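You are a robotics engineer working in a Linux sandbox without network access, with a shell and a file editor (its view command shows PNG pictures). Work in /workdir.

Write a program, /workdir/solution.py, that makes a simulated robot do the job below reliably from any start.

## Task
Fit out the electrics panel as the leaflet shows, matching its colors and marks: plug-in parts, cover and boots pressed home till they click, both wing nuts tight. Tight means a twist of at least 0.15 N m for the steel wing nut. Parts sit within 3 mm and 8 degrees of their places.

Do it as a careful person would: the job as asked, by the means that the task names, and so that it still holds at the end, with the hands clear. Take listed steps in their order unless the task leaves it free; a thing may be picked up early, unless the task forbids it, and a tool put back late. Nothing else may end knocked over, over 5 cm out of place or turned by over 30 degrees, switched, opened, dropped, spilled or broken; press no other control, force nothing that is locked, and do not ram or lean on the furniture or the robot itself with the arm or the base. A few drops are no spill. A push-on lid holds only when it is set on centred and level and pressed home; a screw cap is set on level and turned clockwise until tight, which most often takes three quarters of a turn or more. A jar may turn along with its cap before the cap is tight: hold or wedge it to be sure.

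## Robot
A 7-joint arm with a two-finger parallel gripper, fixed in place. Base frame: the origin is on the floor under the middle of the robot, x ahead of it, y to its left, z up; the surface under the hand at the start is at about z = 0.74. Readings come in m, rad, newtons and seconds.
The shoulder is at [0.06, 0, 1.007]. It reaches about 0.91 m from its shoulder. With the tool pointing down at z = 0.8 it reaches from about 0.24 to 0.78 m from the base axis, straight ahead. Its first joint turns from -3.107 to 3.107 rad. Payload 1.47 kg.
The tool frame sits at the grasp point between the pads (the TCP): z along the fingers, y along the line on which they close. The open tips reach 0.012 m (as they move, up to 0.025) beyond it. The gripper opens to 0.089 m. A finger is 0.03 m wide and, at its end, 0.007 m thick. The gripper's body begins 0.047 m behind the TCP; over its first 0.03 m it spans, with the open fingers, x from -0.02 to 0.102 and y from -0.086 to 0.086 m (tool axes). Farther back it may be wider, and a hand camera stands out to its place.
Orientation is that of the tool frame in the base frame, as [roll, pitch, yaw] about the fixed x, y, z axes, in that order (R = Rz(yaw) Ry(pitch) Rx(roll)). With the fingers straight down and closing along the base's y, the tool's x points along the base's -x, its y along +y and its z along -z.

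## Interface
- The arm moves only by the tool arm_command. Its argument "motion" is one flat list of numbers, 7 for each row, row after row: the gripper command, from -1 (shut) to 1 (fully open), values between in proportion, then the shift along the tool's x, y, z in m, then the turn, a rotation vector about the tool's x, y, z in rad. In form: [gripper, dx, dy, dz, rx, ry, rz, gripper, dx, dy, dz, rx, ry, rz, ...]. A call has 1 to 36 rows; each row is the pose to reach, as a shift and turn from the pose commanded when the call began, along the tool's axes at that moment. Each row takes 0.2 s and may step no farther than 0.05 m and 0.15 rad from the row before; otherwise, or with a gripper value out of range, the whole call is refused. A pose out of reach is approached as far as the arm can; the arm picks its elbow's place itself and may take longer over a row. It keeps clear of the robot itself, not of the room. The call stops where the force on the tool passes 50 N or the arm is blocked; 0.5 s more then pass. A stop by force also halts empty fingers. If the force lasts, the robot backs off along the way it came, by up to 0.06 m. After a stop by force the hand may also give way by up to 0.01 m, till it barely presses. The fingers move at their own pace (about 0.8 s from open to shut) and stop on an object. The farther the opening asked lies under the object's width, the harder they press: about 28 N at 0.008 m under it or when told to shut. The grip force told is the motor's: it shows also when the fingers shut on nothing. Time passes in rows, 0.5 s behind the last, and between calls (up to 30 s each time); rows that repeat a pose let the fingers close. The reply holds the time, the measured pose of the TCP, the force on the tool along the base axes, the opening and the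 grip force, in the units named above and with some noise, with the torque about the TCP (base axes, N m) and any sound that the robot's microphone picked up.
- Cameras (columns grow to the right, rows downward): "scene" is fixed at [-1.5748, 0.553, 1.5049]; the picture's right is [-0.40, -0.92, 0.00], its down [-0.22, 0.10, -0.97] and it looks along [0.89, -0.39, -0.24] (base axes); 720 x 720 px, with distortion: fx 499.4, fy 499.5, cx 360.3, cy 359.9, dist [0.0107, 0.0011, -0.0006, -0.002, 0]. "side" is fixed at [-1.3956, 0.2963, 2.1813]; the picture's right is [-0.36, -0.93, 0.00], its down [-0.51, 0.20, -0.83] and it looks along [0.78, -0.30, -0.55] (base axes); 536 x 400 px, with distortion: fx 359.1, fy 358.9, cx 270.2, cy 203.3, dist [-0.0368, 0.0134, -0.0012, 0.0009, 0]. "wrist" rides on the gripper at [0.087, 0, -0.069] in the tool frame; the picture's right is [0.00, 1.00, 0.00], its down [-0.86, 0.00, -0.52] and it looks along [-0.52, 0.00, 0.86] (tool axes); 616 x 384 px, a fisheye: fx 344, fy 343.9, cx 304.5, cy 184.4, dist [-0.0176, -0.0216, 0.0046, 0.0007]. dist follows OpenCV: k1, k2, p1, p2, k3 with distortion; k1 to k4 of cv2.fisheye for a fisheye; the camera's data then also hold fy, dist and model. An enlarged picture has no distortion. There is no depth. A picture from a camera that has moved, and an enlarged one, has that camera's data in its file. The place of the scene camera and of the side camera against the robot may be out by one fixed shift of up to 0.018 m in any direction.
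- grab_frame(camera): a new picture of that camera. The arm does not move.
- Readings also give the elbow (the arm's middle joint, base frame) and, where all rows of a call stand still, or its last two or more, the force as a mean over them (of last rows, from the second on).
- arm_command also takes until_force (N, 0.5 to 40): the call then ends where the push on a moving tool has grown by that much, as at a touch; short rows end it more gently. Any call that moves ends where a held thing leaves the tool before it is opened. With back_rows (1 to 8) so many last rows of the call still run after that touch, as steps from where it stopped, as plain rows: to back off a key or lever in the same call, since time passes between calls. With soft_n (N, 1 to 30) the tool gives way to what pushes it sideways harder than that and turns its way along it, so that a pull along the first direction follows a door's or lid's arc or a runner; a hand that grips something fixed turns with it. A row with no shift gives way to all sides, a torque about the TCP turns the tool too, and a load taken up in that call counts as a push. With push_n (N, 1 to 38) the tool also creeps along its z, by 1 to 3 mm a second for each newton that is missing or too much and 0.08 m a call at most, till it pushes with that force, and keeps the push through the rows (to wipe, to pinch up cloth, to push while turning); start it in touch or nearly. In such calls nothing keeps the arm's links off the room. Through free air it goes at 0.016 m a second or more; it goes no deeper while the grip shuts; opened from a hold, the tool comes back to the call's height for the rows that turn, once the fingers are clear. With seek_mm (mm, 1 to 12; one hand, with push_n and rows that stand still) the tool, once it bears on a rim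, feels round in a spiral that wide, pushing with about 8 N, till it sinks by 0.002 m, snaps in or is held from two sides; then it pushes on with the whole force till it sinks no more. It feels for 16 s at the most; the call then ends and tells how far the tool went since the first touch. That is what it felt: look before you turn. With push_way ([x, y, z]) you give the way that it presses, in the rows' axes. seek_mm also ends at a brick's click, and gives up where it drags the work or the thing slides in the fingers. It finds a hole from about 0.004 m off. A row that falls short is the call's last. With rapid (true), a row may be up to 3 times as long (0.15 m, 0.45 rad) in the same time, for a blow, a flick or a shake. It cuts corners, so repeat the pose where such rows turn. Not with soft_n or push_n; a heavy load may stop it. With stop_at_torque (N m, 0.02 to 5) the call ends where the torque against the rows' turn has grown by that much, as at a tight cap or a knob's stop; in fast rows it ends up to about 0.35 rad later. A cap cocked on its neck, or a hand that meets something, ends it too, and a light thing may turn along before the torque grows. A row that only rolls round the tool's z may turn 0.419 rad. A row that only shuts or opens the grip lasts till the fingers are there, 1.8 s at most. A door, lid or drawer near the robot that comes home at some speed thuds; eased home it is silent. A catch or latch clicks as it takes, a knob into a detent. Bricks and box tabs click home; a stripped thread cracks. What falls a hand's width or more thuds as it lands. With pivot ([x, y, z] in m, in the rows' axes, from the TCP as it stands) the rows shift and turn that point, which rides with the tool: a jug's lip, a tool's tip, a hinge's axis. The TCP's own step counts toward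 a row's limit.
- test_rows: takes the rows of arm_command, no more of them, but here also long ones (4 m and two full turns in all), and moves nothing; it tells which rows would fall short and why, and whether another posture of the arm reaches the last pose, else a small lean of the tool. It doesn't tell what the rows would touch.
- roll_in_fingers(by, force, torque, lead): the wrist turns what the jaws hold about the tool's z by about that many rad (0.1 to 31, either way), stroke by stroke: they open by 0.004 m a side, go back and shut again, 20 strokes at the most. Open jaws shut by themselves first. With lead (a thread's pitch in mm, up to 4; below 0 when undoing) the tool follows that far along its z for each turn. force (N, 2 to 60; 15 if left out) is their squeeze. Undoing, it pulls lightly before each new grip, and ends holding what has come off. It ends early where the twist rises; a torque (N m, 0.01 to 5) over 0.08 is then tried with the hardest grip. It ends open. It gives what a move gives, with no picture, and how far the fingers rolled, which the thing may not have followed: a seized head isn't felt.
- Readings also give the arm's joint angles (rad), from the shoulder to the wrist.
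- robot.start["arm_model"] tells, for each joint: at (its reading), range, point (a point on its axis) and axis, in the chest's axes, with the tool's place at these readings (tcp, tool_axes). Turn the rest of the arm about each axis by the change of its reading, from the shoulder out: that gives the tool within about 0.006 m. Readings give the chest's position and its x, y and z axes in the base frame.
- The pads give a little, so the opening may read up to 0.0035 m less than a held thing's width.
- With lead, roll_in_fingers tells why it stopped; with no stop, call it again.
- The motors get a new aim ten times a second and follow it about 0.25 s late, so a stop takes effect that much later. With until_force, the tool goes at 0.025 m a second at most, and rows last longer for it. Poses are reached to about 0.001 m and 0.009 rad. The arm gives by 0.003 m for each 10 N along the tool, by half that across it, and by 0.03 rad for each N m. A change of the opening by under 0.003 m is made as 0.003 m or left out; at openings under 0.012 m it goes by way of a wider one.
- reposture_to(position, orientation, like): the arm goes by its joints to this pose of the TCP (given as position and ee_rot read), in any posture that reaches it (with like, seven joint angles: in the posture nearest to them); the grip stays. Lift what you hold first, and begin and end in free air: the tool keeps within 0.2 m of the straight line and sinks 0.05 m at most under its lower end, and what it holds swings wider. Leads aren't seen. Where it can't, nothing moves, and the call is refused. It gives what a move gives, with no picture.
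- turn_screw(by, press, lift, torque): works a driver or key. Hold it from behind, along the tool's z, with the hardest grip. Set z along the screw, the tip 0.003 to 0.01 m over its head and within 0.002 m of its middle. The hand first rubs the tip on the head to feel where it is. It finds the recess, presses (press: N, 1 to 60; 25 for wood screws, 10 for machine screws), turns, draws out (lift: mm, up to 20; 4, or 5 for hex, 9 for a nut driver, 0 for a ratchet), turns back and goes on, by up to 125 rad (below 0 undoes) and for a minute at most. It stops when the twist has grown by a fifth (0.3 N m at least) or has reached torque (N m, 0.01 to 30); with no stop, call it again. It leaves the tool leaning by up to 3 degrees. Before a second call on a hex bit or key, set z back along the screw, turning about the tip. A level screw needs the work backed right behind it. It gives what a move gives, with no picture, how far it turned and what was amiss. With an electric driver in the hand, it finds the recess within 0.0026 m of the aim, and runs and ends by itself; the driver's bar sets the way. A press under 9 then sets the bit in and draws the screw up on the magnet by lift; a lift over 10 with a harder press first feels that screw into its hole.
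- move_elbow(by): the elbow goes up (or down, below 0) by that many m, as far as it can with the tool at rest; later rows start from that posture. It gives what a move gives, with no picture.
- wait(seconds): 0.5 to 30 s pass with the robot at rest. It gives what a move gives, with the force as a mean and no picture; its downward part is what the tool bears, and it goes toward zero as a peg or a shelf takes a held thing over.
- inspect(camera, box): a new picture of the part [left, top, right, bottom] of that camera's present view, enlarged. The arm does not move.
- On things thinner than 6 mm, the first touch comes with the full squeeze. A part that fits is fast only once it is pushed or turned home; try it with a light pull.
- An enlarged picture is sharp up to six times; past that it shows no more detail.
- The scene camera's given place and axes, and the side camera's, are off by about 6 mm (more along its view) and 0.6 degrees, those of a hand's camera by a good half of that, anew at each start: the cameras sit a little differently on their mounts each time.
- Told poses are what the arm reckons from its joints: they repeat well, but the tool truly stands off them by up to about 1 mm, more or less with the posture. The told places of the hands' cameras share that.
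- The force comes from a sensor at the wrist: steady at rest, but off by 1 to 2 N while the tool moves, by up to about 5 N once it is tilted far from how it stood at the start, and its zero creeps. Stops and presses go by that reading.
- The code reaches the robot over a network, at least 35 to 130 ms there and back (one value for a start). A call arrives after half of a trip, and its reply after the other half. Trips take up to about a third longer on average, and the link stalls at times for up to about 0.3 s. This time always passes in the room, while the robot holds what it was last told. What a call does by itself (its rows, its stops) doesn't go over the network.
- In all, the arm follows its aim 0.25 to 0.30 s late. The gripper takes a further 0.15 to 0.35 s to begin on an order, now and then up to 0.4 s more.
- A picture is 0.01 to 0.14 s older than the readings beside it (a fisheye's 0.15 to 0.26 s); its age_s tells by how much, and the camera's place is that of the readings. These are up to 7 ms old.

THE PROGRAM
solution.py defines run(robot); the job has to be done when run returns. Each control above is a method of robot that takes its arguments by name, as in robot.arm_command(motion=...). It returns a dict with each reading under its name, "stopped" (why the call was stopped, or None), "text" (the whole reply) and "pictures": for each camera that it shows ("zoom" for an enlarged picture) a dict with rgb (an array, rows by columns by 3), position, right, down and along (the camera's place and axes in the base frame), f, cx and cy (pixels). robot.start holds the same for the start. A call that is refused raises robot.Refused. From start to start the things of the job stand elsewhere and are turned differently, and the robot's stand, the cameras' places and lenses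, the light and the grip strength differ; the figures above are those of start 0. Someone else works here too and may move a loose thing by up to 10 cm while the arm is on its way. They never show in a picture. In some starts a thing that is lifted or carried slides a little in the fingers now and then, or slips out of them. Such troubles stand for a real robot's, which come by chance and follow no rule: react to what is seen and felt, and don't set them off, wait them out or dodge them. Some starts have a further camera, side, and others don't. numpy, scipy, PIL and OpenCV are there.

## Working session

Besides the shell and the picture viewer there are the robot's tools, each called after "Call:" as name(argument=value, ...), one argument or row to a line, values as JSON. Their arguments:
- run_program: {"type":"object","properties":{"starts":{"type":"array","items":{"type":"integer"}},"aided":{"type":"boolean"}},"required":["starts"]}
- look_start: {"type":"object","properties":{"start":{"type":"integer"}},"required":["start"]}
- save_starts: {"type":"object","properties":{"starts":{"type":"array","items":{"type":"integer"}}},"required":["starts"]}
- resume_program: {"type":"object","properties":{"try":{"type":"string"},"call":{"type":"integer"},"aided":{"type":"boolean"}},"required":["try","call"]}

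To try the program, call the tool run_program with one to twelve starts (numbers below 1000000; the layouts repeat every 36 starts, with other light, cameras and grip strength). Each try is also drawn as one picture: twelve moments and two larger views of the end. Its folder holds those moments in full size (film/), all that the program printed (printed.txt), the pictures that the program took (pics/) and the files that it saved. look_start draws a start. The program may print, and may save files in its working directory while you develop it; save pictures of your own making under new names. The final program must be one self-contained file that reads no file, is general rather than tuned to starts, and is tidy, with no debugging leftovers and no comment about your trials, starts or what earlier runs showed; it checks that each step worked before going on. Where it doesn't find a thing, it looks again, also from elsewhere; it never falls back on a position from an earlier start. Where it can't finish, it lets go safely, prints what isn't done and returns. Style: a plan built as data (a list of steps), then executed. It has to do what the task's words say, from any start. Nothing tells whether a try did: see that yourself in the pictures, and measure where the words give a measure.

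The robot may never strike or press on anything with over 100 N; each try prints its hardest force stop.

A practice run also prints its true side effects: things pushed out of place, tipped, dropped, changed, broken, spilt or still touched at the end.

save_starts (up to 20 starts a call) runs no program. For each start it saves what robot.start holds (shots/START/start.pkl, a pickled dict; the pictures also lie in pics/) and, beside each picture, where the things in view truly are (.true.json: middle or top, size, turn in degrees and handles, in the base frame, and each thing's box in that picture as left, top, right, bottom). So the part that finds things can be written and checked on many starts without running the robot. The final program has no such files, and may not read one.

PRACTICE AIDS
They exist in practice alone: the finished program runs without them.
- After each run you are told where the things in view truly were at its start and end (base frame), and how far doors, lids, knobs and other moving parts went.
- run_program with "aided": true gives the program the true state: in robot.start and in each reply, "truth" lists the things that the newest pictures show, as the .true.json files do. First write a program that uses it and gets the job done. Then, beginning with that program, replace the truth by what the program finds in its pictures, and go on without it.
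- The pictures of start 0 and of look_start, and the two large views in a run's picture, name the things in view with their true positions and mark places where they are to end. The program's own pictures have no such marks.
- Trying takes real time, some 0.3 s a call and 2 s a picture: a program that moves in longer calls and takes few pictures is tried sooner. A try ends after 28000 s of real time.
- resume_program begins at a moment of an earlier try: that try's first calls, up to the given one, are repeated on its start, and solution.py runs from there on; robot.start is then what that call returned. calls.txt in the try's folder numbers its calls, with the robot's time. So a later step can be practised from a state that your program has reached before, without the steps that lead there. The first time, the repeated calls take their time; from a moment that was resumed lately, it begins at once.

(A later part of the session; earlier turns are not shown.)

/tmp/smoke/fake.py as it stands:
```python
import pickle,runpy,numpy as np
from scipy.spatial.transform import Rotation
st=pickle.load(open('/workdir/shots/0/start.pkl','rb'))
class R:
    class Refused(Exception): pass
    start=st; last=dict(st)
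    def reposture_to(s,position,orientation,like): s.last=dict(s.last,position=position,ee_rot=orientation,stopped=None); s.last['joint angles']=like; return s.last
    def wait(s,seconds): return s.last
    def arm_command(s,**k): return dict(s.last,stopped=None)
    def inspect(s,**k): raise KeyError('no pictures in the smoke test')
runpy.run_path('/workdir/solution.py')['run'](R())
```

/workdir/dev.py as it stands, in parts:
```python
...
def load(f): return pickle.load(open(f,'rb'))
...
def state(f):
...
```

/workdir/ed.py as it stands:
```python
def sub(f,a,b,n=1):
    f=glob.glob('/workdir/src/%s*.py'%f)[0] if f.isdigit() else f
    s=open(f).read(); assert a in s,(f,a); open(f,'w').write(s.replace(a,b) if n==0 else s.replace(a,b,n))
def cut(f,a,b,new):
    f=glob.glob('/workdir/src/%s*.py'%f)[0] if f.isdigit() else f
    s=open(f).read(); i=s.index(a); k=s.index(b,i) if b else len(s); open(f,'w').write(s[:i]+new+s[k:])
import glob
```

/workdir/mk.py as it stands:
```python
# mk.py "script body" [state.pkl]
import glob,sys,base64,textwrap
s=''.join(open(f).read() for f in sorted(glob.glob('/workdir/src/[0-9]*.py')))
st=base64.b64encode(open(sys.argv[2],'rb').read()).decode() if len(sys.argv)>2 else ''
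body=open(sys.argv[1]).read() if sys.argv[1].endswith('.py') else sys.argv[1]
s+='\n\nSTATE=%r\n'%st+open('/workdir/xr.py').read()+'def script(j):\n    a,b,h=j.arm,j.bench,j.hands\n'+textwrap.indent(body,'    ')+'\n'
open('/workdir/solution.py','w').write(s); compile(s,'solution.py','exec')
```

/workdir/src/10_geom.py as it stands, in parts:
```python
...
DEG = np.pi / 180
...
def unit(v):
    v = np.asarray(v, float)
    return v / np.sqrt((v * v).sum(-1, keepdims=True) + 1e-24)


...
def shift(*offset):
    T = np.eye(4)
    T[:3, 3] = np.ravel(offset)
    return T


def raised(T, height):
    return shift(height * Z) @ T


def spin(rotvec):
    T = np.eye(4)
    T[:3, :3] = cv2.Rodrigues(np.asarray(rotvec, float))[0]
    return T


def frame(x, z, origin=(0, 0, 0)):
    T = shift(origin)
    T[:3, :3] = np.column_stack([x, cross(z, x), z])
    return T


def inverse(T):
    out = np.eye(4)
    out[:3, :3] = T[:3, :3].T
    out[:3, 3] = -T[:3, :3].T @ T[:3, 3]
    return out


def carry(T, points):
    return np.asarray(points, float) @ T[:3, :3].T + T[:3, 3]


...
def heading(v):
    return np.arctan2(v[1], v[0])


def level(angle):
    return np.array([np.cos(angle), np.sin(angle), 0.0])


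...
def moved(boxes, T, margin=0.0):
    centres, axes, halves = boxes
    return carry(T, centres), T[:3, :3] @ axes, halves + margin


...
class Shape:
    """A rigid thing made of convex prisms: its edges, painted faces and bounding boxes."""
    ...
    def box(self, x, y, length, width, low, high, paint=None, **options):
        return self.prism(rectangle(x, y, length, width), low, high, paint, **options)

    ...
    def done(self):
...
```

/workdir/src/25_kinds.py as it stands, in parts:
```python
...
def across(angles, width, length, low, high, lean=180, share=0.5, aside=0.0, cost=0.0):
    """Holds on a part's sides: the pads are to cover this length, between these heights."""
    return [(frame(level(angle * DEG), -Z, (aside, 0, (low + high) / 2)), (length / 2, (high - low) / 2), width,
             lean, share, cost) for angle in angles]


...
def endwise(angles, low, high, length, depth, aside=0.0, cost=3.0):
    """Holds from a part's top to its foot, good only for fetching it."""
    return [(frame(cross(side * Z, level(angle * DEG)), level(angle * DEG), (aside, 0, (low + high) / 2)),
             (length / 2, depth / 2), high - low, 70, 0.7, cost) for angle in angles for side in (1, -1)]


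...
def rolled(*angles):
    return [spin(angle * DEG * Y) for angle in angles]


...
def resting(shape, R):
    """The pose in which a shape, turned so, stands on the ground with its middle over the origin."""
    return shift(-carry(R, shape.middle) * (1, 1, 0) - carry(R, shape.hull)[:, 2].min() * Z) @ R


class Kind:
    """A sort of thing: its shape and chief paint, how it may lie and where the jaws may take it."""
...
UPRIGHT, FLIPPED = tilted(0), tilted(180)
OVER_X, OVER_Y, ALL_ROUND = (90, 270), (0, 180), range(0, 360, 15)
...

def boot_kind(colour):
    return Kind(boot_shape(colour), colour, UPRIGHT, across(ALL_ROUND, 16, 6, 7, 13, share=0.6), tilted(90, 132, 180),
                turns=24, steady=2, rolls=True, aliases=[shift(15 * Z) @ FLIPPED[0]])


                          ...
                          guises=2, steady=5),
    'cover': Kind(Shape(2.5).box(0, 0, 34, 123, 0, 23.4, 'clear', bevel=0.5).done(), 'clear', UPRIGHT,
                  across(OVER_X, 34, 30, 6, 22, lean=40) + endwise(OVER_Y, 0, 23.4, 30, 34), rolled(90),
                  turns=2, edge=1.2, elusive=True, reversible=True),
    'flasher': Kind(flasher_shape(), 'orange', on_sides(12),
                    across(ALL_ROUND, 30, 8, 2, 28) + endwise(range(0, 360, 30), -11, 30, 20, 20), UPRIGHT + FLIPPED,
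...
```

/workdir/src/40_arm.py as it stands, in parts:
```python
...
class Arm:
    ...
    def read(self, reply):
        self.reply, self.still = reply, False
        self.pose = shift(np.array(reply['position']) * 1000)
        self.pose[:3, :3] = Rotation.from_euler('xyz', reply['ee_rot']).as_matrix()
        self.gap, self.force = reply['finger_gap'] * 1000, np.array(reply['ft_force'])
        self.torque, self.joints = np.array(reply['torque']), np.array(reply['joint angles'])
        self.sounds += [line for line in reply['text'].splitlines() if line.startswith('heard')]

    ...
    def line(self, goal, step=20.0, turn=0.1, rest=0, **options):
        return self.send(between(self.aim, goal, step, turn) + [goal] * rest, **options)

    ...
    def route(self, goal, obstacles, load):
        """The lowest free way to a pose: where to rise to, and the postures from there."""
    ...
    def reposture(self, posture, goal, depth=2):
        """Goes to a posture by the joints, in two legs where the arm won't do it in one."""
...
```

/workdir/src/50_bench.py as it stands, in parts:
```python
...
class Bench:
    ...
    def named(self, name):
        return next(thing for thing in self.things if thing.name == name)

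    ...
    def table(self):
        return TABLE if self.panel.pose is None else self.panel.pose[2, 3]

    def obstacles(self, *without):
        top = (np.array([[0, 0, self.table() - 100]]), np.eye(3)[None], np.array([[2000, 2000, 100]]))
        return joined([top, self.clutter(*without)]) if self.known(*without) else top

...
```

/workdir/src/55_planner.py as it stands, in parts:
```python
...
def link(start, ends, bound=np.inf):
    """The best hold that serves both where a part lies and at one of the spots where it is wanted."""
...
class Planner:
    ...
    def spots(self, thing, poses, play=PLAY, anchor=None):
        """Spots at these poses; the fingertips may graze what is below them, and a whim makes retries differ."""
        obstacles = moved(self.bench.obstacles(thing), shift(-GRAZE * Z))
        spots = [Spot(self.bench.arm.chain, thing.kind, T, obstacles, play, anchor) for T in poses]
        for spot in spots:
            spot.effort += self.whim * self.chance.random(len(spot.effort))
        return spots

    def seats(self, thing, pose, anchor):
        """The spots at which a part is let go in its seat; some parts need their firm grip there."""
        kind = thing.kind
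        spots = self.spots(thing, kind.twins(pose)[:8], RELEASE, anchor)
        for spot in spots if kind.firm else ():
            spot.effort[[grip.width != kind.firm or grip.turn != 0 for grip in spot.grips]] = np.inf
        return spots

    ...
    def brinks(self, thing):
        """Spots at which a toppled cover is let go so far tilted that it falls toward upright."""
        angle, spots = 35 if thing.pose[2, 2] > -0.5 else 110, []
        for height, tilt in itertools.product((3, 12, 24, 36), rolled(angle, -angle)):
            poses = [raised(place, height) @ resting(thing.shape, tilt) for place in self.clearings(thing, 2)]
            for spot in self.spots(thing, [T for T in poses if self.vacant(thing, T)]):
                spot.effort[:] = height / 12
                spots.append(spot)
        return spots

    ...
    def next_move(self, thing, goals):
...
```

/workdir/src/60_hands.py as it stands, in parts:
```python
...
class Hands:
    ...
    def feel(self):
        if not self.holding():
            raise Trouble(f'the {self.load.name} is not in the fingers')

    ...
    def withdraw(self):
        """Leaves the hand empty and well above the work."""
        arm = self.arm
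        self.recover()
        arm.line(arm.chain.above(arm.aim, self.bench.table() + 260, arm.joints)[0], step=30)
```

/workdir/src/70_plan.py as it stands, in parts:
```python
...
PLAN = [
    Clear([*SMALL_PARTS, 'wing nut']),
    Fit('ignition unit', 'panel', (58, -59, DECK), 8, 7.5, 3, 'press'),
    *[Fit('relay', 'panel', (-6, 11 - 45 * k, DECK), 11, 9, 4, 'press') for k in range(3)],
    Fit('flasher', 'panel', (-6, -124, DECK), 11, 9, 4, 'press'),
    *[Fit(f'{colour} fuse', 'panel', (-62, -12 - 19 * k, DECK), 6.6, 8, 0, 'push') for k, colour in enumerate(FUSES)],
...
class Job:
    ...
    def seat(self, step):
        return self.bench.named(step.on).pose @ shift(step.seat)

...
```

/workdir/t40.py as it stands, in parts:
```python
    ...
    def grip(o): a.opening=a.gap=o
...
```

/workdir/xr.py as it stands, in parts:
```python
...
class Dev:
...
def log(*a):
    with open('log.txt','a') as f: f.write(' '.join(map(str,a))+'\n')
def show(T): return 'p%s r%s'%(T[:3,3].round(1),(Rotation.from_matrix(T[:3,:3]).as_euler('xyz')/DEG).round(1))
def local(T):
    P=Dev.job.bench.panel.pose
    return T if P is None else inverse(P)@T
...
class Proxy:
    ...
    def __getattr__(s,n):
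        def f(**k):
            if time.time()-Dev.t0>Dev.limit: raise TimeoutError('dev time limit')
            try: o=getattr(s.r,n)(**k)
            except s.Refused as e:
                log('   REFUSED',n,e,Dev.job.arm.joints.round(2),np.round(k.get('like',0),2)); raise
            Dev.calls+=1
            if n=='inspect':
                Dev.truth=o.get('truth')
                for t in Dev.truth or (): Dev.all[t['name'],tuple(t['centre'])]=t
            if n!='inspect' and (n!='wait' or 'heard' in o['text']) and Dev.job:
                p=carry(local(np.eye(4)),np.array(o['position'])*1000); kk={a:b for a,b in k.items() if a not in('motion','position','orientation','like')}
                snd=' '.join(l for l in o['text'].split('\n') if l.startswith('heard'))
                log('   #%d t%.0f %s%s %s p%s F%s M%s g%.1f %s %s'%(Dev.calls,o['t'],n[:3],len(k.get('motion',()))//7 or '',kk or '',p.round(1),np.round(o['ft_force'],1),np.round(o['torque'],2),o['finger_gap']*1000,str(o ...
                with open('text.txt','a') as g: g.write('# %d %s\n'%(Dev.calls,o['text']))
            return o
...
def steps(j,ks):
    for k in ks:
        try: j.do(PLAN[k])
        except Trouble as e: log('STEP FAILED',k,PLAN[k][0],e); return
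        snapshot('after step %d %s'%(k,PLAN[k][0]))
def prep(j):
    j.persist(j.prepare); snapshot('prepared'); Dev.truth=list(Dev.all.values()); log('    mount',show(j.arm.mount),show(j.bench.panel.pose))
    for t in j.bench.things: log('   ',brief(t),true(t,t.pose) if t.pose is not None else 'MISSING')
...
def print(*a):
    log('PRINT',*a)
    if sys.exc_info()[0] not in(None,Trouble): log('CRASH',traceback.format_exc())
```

View /workdir/m.png

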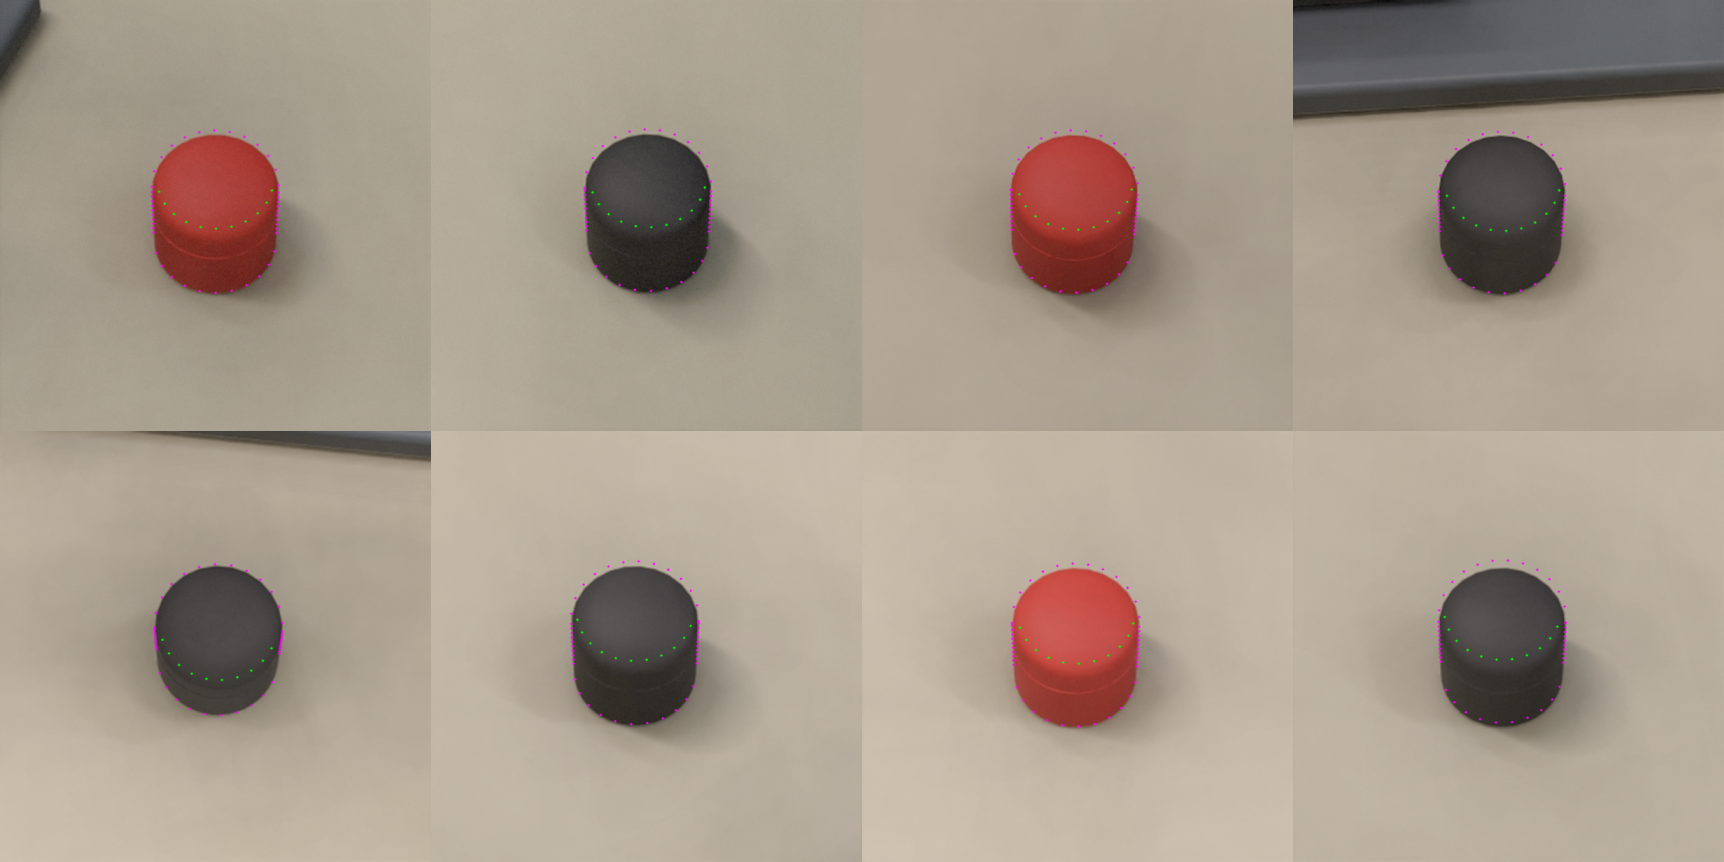

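```bash
cd /workdir; cat >> xr.py <<'E'
def drops(j,names,ks):
    rng=np.random.default_rng(int(abs(j.arm.robot.start['position'][0]+j.arm.robot.start['position'][1])*1e6)); todo=list(names); h=j.hands; a=j.arm; _c=h.carry_to
    def carry_to(target):
        if h.load.name in todo and Dev.armed:
            todo.remove(h.load.name); goal=target@inverse(h.seating); load=[moved(h.load.shape.cases,h.seating)]
            start,stops=a.route(goal,j.bench.obstacles(),load); a.line(start,step=30)
            f=rng.uniform(0.1,0.8); q=a.joints+f*(stops[0]-a.joints); a.reposture(q,goal)
            way=unit((goal-a.aim)[:3,3]*(1,1,0)); a.line(raised(a.aim,8)); a.line(raised(a.aim,6)@spin(rng.normal(size=3)*(0.1,0.12,0)))
            old=a.opening; a.opening=h.width+14; log('DROP',h.load.name,show(local(a.pose@h.seating)))
            a.line(shift(50*way+20*Z)@a.aim,step=17); a.grip(old); h.feel()
        _c(target)
    h.carry_to=carry_to; Dev.armed=False
    prep(j); steps(j,[0]); Dev.armed=True
    for k in ks: steps(j,[k])
    j.hands.withdraw()
E
python3 mk.py "drops(j,['ignition unit','cover','pad','battery','bar','red boot','black boot'],[1,12,13,14,15,22,23])"; cd /tmp/smoke; rm -f log.txt; python3 fake.py; grep Error log.txt | sort | uniq -c; cd /workdir
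```

```text
      4     def inspect(s,**k): raise KeyError('no pictures in the smoke test')
      4 KeyError: 'no pictures in the smoke test'
```

```bash
cd /workdir; cat > t71.py <<'E'
exec(open('dev.py').read())
for pose in ('side','flip'):
  for f in ('runs/052_start153/state756.pkl','runs/052_start158/state55.pkl'):
    import os
    if not os.path.exists(f): f=sorted(glob.glob(os.path.dirname(f)+'/state*.pkl'),key=lambda f:int(f.split('state')[1][:-4]))[0]
    j=state(f); b=j.bench; P=b.panel.pose; c=b.named('cover'); c.handled=True
    c.pose=frame(level(heading(c.pose[:3,0])),Z,np.r_[c.pose[:2,3],b.table()])@resting(c.shape,rolled(90 if pose=='side' else 180)[0])
    t0=time.time(); st=PLAN[12]; goals=j.planner.seats(c,raised(j.seat(st),1),b.panel); m=j.planner.next_move(c,goals)
    print(pose,type(m).__name__,time.time()-t0)
    if isinstance(m,Move): print('  ',m.cost,m.width,show(inverse(P)@m.spot.pose),'hand',show(inverse(P)@m.spot.pose@m.hold),'low',carry(m.spot.pose,c.shape.hull)[:,2].min()-b.table())
E
python3 t71.py
```

```text
side Move 1.5729515552520752
   3.881666666666667 23.4 p=[  94.17 -423.4    33.13] r=[ 0.08 34.94 29.96] hand p=[  91.94 -422.97   48.61] r=[-124.94    0.07  -60.08] low 24.0
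side Move 2.2412421703338623
   3.881666666666667 23.4 p=[  13.5  -418.32   33.27] r=[  0.09  34.99 -14.82] hand p=[  12.23 -416.45   48.74] r=[-124.99    0.07 -104.87] low 24.0
flip Drag 1.3945481777191162
flip Drag 1.760793685913086
```

```bash
cd /workdir; cat > e.py <<'E'
exec(open('/workdir/ed.py').read())
sub('25',"endwise(OVER_Y, 0, 23.4, 30, 34)","endwise(OVER_Y, 0, 23.4, 30, 4)")
sub('55',"itertools.product((3, 12, 24, 36), rolled","itertools.product(range(6, 60, 10), rolled")
E
python3 e.py; python3 t71.py
```

```text
side Move 1.3223211765289307
   2.8777777777777773 23.4 p=[ 103.36 -414.23   25.15] r=[  -0.04   35.08 -120.11] hand p=[ 110.23 -405.39   47.24] r=[-125.08   -0.03  149.92] low 16.0
side Move 1.9072091579437256
   2.8777777777777773 23.4 p=[  13.5  -418.31   25.27] r=[  0.09  34.99 -14.82] hand p=[   3.12 -414.03   47.34] r=[-124.99    0.07 -104.87] low 16.0
flip Drag 1.531367301940918
flip Drag 1.9059338569641113
```

```bash
cd /workdir; cat >> t71.py <<'E'
pl=j.planner; start,=pl.spots(c,[c.pose]); print('start feasible',np.isfinite(start.effort).sum(),start.effort.min(),link(start,[start]).cost)
H=pl.brinks(c); print(len(H),link(start,H).cost)
E
python3 t71.py | tail -2
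```

```text
start feasible 0 inf inf
288 inf
```

```bash
cd /workdir; cat > e.py <<'E'
exec(open('/workdir/ed.py').read())
cut('25',"    'cover': Kind(","    'flasher': Kind(","""    'cover': Kind(Shape(2.5).box(0, 0, 34, 123, 0, 23.4, 'clear', bevel=0.5).done(), 'clear', UPRIGHT, cover_holds(), rolled(90),
                  turns=2, edge=1.2, elusive=True, reversible=True),
""")
sub('25',"def boot_kind",'''def cover_holds():
    """Holds on the cover as it stands, as it lies on its side and as it lies on its back."""
    on_back = [(frame(level(angle * DEG), Z, (0, 0, 7)), (15, 5), 34, 10, 0.8, 1.0) for angle in OVER_X]
    return across(OVER_X, 34, 30, 6, 22, lean=40) + endwise(OVER_Y, 0, 23.4, 30, 4) + on_back


def boot_kind''')
E
python3 e.py; python3 t71.py
```

```text
side Move 1.2760753631591797
   2.8777777777777773 23.4 p=[ -16.64 -394.23   25.15] r=[  -0.04   35.08 -120.11] hand p=[  -9.77 -385.39   47.24] r=[-125.08   -0.03  149.92] low 16.0
side Move 1.929612636566162
   2.8777777777777773 23.4 p=[  18.27 -426.52   25.26] r=[-0.01 34.93 75.12] hand p=[  16.85 -437.68   47.32] r=[124.93   0.01 165.13] low 16.0
flip Move 0.8111183643341064
   3.5794444444444444 34 p=[ -25.53 -409.6    59.35] r=[ 179.91   70.08 -120.17] hand p=[ -31.94 -417.68   63.05] r=[-109.92    0.03  -30.08] low 36.0
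flip Move 1.0388541221618652
   3.5794444444444444 34 p=[  17.15 -430.7    59.48] r=[179.97 -70.07  75.16] hand p=[  15.98 -440.94   63.18] r=[109.93   0.01 165.13] low 36.0
start feasible 6 0.5 1.0794444444444442
288 3.5794444444444444
```

```bash
cd /workdir; python3 mk.py "drops(j,['ignition unit','cover','pad','battery','bar','red boot','black boot'],[1,12,13,14,15,22,23])"; cd /tmp/smoke; rm -f log.txt; python3 fake.py; grep Error log.txt | sort | uniq -c
```

```text
      4     def inspect(s,**k): raise KeyError('no pictures in the smoke test')
      4 KeyError: 'no pictures in the smoke test'
```

Call:
run_program(
  starts=[166,171,175,176,177,178,179,183],
  aided=true,
)

```text
start 166: the program ran to its end; ended at 2445 s after 1453 calls; force stops 0; side effects: panel boot0 on the floor; picture: runs/053_start166/film.png
truly, at the start (base frame, m): battery pad middle [0.455, 0.603, 0.758], turned -100.0 degrees; small battery middle [0.45, 0.398, 0.786], turned -32.0 degrees; hold-down bar middle [0.444, 0.538, 0.758], turned -100.0 degrees; steel wing nut middle [0.29, 0.419, 0.746], turned 140.0 degrees; red terminal boot middle [0.27, 0.259, 0.747], turned 1.0 degrees; steel wing nut middle [0.324, 0.288, 0.746], turned -65.0 degrees; black terminal boot middle [0.601, 0.223, 0.747], turned 95.0 degrees; beige fuse middle [0.506, 0.166, 0.749], turned 105.0 degrees; red fuse middle [0.459, -0.144, 0.743], turned -108.0 degrees; blue fuse middle [0.268, -0.169, 0.743], turned 45.0 degrees; yellow fuse middle [0.299, -0.264, 0.743], turned -126.0 degrees; white fuse middle [0.385, -0.186, 0.743], turned 139.0 degrees; green fuse middle [0.475, -0.195, 0.743], turned 78.0 degrees; relay middle [0.636, -0.009, 0.754], turned 55.0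 degrees; relay middle [0.602, 0.143, 0.754], turned 78.0 degrees; relay middle [0.38, -0.307, 0.754], turned -98.0 degrees
truly, at the end (base frame, m): battery pad middle [0.47, 0.262, 0.749], turned 90.0 degrees; small battery middle [0.4, 0.474, 0.769], turned -67.0 degrees; hold-down bar middle [0.47, 0.262, 0.765], turned 89.0 degrees; steel wing nut middle [0.29, 0.419, 0.746], turned 140.0 degrees; black terminal boot middle [0.609, -0.132, 0.748], turned 60.0 degrees; beige fuse middle [0.609, -0.253, 0.743], turned -120.0 degrees; red fuse middle [0.459, -0.144, 0.743], turned -108.0 degrees; blue fuse middle [0.268, -0.169, 0.743], turned 45.0 degrees; yellow fuse middle [0.299, -0.264, 0.743], turned -126.0 degrees; white fuse middle [0.384, -0.187, 0.743], turned 139.0 degrees; green fuse middle [0.475, -0.195, 0.743], turned 78.0 degrees; relay middle [0.636, -0.009, 0.754], turned 55.0 degrees; relay middle [0.602, 0.143, 0.754], turned 78.0 degrees; relay middle [0.38, -0.307, 0.754], turned -98.0 degrees; flasher middle [0.702, -0.063, 0.755], turned -126.0 degrees; ignition unit middle [0.528, 0.108, 0.772], turned -90.0 degrees

start 171: the program ran to its end; ended at 2708 s after 1633 calls; force stops 0; side effects: none; picture: runs/053_start171/film.png
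truly, at the start (base frame, m): battery pad middle [0.115, 0.689, 0.758], turned -33.0 degrees; small battery middle [0.262, 0.561, 0.786], turned 140.0 degrees; hold-down bar middle [0.17, 0.652, 0.758], turned -33.0 degrees; steel wing nut middle [0.185, 0.434, 0.746], turned 66.0 degrees; red terminal boot middle [0.106, 0.472, 0.747], turned -54.0 degrees; steel wing nut middle [0.274, 0.281, 0.746], turned -42.0 degrees; black terminal boot middle [0.155, 0.466, 0.747], turned 40.0 degrees; beige fuse middle [0.687, -0.043, 0.743], turned -145.0 degrees; red fuse middle [0.601, -0.08, 0.743], turned 48.0 degrees; blue fuse middle [0.365, 0.381, 0.749], turned 99.0 degrees; white fuse middle [0.451, 0.209, 0.747], turned -135.0 degrees; relay middle [0.402, 0.173, 0.754], turned -5.0 degrees; relay middle [0.799, 0.144, 0.754], turned -85.0 degrees; relay middle [0.597, 0.122, 0.754], turned -69.0 degrees; flasher middle [0.663, 0.087, 0.755], turned 35.0 degrees; ignition unit middle [0.767, 0.383, 0.754], turned 86.0 degrees
truly, at the end (base frame, m):

start 175: the program ran to its end; ended at 1587 s after 902 calls; force stops 0; side effects: none; picture: runs/053_start175/film.png
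truly, at the start (base frame, m): battery pad middle [0.535, 0.392, 0.758], turned -106.0 degrees; small battery middle [0.32, 0.039, 0.786], turned 20.0 degrees; hold-down bar middle [0.517, 0.329, 0.758], turned -106.0 degrees; steel wing nut middle [0.573, 0.204, 0.746], turned 28.0 degrees; red terminal boot middle [0.429, 0.258, 0.747], turned -98.0 degrees; steel wing nut middle [0.466, 0.495, 0.746], turned -105.0 degrees; black terminal boot middle [0.343, 0.213, 0.747], turned 36.0 degrees; beige fuse middle [0.626, -0.267, 0.743], turned 11.0 degrees; red fuse middle [0.346, -0.185, 0.743], turned 123.0 degrees; blue fuse middle [0.574, -0.045, 0.747], turned 0.0 degrees; yellow fuse middle [0.538, -0.441, 0.743], turned 175.0 degrees; white fuse middle [0.314, -0.063, 0.743], turned 132.0 degrees; green fuse middle [0.406, -0.168, 0.749], turned 138.0 degrees; relay middle [0.291, -0.186, 0.754], turned 48.0 degrees; relay middle [0.617, -0.133, 0.754], turned 114.0 degrees; relay middle [0.405, -0.281, 0.754], turned -156.0 degrees
truly, at the end (base frame, m):

start 176: the program ran to its end; ended at 2455 s after 1506 calls; force stops 0; side effects: none; picture: runs/053_start176/film.png
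truly, at the start (base frame, m): battery pad middle [0.216, 0.478, 0.758], turned -29.0 degrees; small battery middle [0.091, 0.654, 0.786], turned 142.0 degrees; hold-down bar middle [0.274, 0.446, 0.758], turned -29.0 degrees; steel wing nut middle [0.087, 0.423, 0.746], turned -119.0 degrees; red terminal boot middle [0.065, 0.551, 0.747], turned 80.0 degrees; steel wing nut middle [0.213, 0.296, 0.746], turned 38.0 degrees; black terminal boot middle [0.115, 0.482, 0.747], turned 105.0 degrees; beige fuse middle [0.759, -0.053, 0.743], turned 44.0 degrees; red fuse middle [0.768, 0.08, 0.743], turned 126.0 degrees; blue fuse middle [0.713, 0.018, 0.743], turned 143.0 degrees; yellow fuse middle [0.722, -0.113, 0.743], turned 125.0 degrees; white fuse middle [0.626, 0.32, 0.743], turned 124.0 degrees; green fuse middle [0.531, -0.086, 0.743], turned -100.0 degrees; relay middle [0.55, 0.402, 0.754], turned -16.0 degrees; relay middle [0.697, 0.25, 0.754], turned -115.0 degrees; relay middle [0.363, 0.148, 0.754], turned -140.0 degrees
truly, at the end (base frame, m): battery pad middle [0.395, 0.341, 0.749], turned -45.0 degrees; small battery middle [0.189, 0.499, 0.769], turned -76.0 degrees; hold-down bar middle [0.218, 0.311, 0.748], turned -31.0 degrees; steel wing nut middle [0.087, 0.423, 0.746], turned -119.0 degrees; red terminal boot middle [0.165, 0.568, 0.748], turned 1.0 degrees; steel wing nut middle [0.213, 0.265, 0.746], turned 37.0 degrees; black terminal boot middle [0.115, 0.482, 0.747], turned 105.0 degrees; green fuse middle [0.531, -0.086, 0.743], turned -100.0 degrees; relay middle [0.55, 0.402, 0.754], turned -16.0 degrees; relay middle [0.703, 0.251, 0.754], turned -112.0 degrees; relay middle [0.363, 0.148, 0.754], turned -140.0 degrees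; flasher middle [0.4, 0.09, 0.755], turned 19.0 degrees; ignition unit middle [0.544, 0.273, 0.772], turned -44.0 degrees; fuse cover middle [0.405, 0.535, 0.752], turned 139.0 degrees; pad rest middle [0.226, 0.359, 0.747], turned -16.0 degrees

start 177: the program ran to its end; ended at 2582 s after 1507 calls; force stops 0; side effects: panel boot1 on the floor; picture: runs/053_start177/film.png
truly, at the start (base frame, m): battery pad middle [0.172, 0.717, 0.758], turned -59.0 degrees; small battery middle [0.247, 0.553, 0.786], turned -5.0 degrees; hold-down bar middle [0.207, 0.661, 0.758], turned -59.0 degrees; steel wing nut middle [0.09, 0.512, 0.746], turned 1.0 degrees; red terminal boot middle [0.193, 0.318, 0.747], turned -121.0 degrees; steel wing nut middle [0.3, 0.217, 0.746], turned 49.0 degrees; black terminal boot middle [0.162, 0.427, 0.747], turned 73.0 degrees; beige fuse middle [0.593, 0.01, 0.743], turned -136.0 degrees; red fuse middle [0.315, 0.124, 0.743], turned -50.0 degrees; blue fuse middle [0.562, 0.056, 0.743], turned -103.0 degrees; yellow fuse middle [0.24, 0.25, 0.743], turned -75.0 degrees; white fuse middle [0.361, 0.176, 0.743], turned -17.0 degrees; green fuse middle [0.614, -0.029, 0.743], turned 84.0 degrees; relay middle [0.532, 0.116, 0.754], turned -166.0 degrees; relay middle [0.641, 0.085, 0.754], turned 92.0 degrees; relay middle [0.59, 0.294, 0.754], turned 160.0 degrees
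truly, at the end (base frame, m): battery pad middle [0.324, 0.413, 0.749], turned -45.0 degrees; small battery middle [0.242, 0.575, 0.769], turned 177.0 degrees; hold-down bar middle [0.323, 0.412, 0.765], turned 135.0 degrees; steel wing nut middle [0.083, 0.521, 0.746], turned 9.0 degrees; red terminal boot middle [0.049, 0.593, 0.748], turned 79.0 degrees; steel wing nut middle [0.3, 0.217, 0.746], turned 49.0 degrees; black terminal boot middle [0.017, 0.264, 0.008], turned 58.0 degrees; beige fuse middle [0.593, 0.01, 0.743], turned -136.0 degrees; red fuse middle [0.315, 0.124, 0.743], turned -50.0 degrees; blue fuse middle [0.562, 0.056, 0.743], turned -103.0 degrees; yellow fuse middle [0.24, 0.25, 0.743], turned -75.0 degrees; white fuse middle [0.361, 0.176, 0.743], turned -17.0 degrees; green fuse middle [0.614, -0.029, 0.743], turned 84.0 degrees; relay middle [0.532, 0.116, 0.754], turned -166.0 degrees; relay middle [0.641, 0.085, 0.754], turned 92.0 degrees; relay middle [0.59, 0.294, 0.754], turned 160.0 degrees

start 178: the program ran to its end; ended at 1584 s after 958 calls; force stops 0; side effects: none; picture: runs/053_start178/film.png
truly, at the start (base frame, m): battery pad middle [0.169, 0.731, 0.758], turned -57.0 degrees; small battery middle [0.174, 0.475, 0.786], turned 160.0 degrees; hold-down bar middle [0.205, 0.676, 0.758], turned -57.0 degrees; steel wing nut middle [0.179, 0.326, 0.746], turned 7.0 degrees; red terminal boot middle [0.273, 0.529, 0.747], turned 98.0 degrees; steel wing nut middle [0.452, 0.497, 0.746], turned 68.0 degrees; black terminal boot middle [0.001, 0.7, 0.747], turned 160.0 degrees; beige fuse middle [0.473, 0.401, 0.749], turned 78.0 degrees; blue fuse middle [0.501, 0.097, 0.743], turned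 -99.0 degrees; white fuse middle [0.601, -0.065, 0.743], turned -75.0 degrees; relay middle [0.39, 0.142, 0.754], turned -48.0 degrees; relay middle [0.739, 0.362, 0.754], turned 1.0 degrees; relay middle [0.575, 0.098, 0.754], turned 64.0 degrees; flasher middle [0.658, 0.33, 0.755], turned 105.0 degrees; ignition unit middle [0.277, 0.223, 0.754], turned 152.0 degrees; fuse cover middle [0.76, 0.263, 0.752], turned 36.0 degrees
truly, at the end (base frame, m): battery pad middle [0.324, 0.411, 0.749], turned 135.0 degrees; small battery middle [0.325, 0.412, 0.798], turned -45.0 degrees; hold-down bar middle [0.324, 0.412, 0.84], turned -45.0 degrees; steel wing nut middle [0.179, 0.326, 0.746], turned 7.0 degrees; red terminal boot middle [0.365, 0.425, 0.845], turned 19.0 degrees; steel wing nut middle [0.452, 0.497, 0.746], turned 68.0 degrees; black terminal boot middle [0.312, 0.371, 0.845], turned 132.0 degrees; red fuse middle [0.609, 0.366, 0.743], turned 156.0 degrees; yellow fuse middle [0.655, 0.174, 0.743], turned 171.0 degrees; green fuse middle [0.53, 0.162, 0.743], turned -113.0 degrees; relay middle [0.39, 0.109, 0.754], turned -54.0 degrees; relay middle [0.739, 0.362, 0.754], turned 1.0 degrees; relay middle [0.575, 0.098, 0.754], turned 64.0 degrees; flasher middle [0.658, 0.33, 0.755], turned 105.0 degrees; ignition unit middle [0.474, 0.344, 0.78], turned -44.0 degrees; fuse cover middle [0.389, 0.258, 0.77], turned 135.0 degrees

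start 179: the program ran to its end; ended at 1854 s after 1068 calls; force stops 0; side effects: panel boot1 on the floor; picture: runs/053_start179/film.png
truly, at the start (base frame, m): battery pad middle [0.507, 0.317, 0.758], turned -79.0 degrees; small battery middle [0.52, 0.158, 0.786], turned -94.0 degrees; hold-down bar middle [0.519, 0.252, 0.758], turned -79.0 degrees; steel wing nut middle [0.346, 0.205, 0.746], turned 104.0 degrees; red terminal boot middle [0.307, 0.011, 0.747], turned -75.0 degrees; steel wing nut middle [0.42, 0.192, 0.746], turned 8.0 degrees; black terminal boot middle [0.334, -0.064, 0.747], turned -7.0 degrees; beige fuse middle [0.607, -0.267, 0.743], turned -123.0 degrees; red fuse middle [0.611, -0.323, 0.743], turned -135.0 degrees; blue fuse middle [0.558, -0.387, 0.743], turned 130.0 degrees; yellow fuse middle [0.291, -0.09, 0.743], turned 19.0 degrees; white fuse middle [0.503, -0.411, 0.743], turned -135.0 degrees; green fuse middle [0.302, -0.158, 0.743], turned -65.0 degrees; relay middle [0.685, -0.357, 0.754], turned -1.0 degrees; relay middle [0.387, -0.593, 0.754], turned -138.0 degrees; relay middle [0.382, -0.473, 0.754], turned 2.0 degrees
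truly, at the end (base frame, m): battery pad middle [0.563, 0.224, 0.755], turned 86.0 degrees; small battery middle [0.471, 0.013, 0.792], turned -89.0 degrees; hold-down bar middle [0.519, 0.254, 0.758], turned -80.0 degrees; steel wing nut middle [0.341, 0.192, 0.746], turned 146.0 degrees; red terminal boot middle [0.501, 0.005, 0.838], turned -65.0 degrees; steel wing nut middle [0.42, 0.192, 0.746], turned 8.0 degrees; black terminal boot middle [0.511, -0.281, 0.008], turned 178.0 degrees; beige fuse middle [0.607, -0.267, 0.743], turned -123.0 degrees; red fuse middle [0.611, -0.323, 0.743], turned -135.0 degrees; blue fuse middle [0.558, -0.387, 0.743], turned 130.0 degrees; yellow fuse middle [0.291, -0.09, 0.743], turned 19.0 degrees; white fuse middle [0.503, -0.411, 0.743], turned -135.0 degrees; green fuse middle [0.302, -0.158, 0.743], turned -65.0 degrees; relay middle [0.685, -0.357, 0.754], turned -1.0 degrees; relay middle [0.387, -0.593, 0.754], turned -138.0 degrees; relay middle [0.382, -0.473, 0.754], turned 2.0 degrees

start 183: the program ran to its end; ended at 1943 s after 1133 calls; force stops 1, the hardest at 50 N; side effects: none; picture: runs/053_start183/film.png
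truly, at the start (base frame, m): battery pad middle [0.193, 0.697, 0.758], turned -53.0 degrees; small battery middle [0.334, 0.554, 0.786], turned 34.0 degrees; hold-down bar middle [0.232, 0.645, 0.758], turned -53.0 degrees; steel wing nut middle [0.076, 0.597, 0.746], turned -177.0 degrees; red terminal boot middle [0.289, 0.383, 0.747], turned -160.0 degrees; steel wing nut middle [0.506, 0.677, 0.746], turned -79.0 degrees; black terminal boot middle [0.509, 0.577, 0.747], turned -39.0 degrees; beige fuse middle [0.399, 0.287, 0.743], turned 55.0 degrees; red fuse middle [0.61, 0.193, 0.743], turned -130.0 degrees; blue fuse middle [0.655, 0.418, 0.743], turned 104.0 degrees; yellow fuse middle [0.74, 0.037, 0.743], turned -133.0 degrees; white fuse middle [0.459, 0.15, 0.743], turned -19.0 degrees; green fuse middle [0.662, -0.04, 0.743], turned 97.0 degrees; relay middle [0.654, 0.096, 0.754], turned -97.0 degrees; relay middle [0.354, 0.256, 0.754], turned -56.0 degrees; relay middle [0.752, 0.146, 0.754], turned -158.0 degrees
truly, at the end (base frame, m): battery pad middle [0.303, 0.623, 0.743], turned 118.0 degrees; small battery middle [0.43, 0.446, 0.792], turned -44.0 degrees; hold-down bar middle [0.274, 0.563, 0.743], turned -83.0 degrees; steel wing nut middle [0.074, 0.597, 0.746], turned -176.0 degrees; red terminal boot middle [0.47, 0.46, 0.839], turned -127.0 degrees; steel wing nut middle [0.506, 0.677, 0.746], turned -79.0 degrees; black terminal boot middle [0.422, 0.418, 0.838], turned 131.0 degrees; beige fuse middle [0.399, 0.287, 0.743], turned 55.0 degrees; red fuse middle [0.61, 0.193, 0.743], turned -130.0 degrees; blue fuse middle [0.655, 0.418, 0.743], turned 104.0 degrees; yellow fuse middle [0.74, 0.037, 0.743], turned -133.0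 degrees; white fuse middle [0.459, 0.15, 0.743], turned -19.0 degrees; green fuse middle [0.662, -0.04, 0.743], turned 97.0 degrees; relay middle [0.654, 0.096, 0.754], turned -97.0 degrees; relay middle [0.354, 0.256, 0.754], turned -56.0 degrees; relay middle [0.752, 0.146, 0.754], turned -158.0 degrees
```

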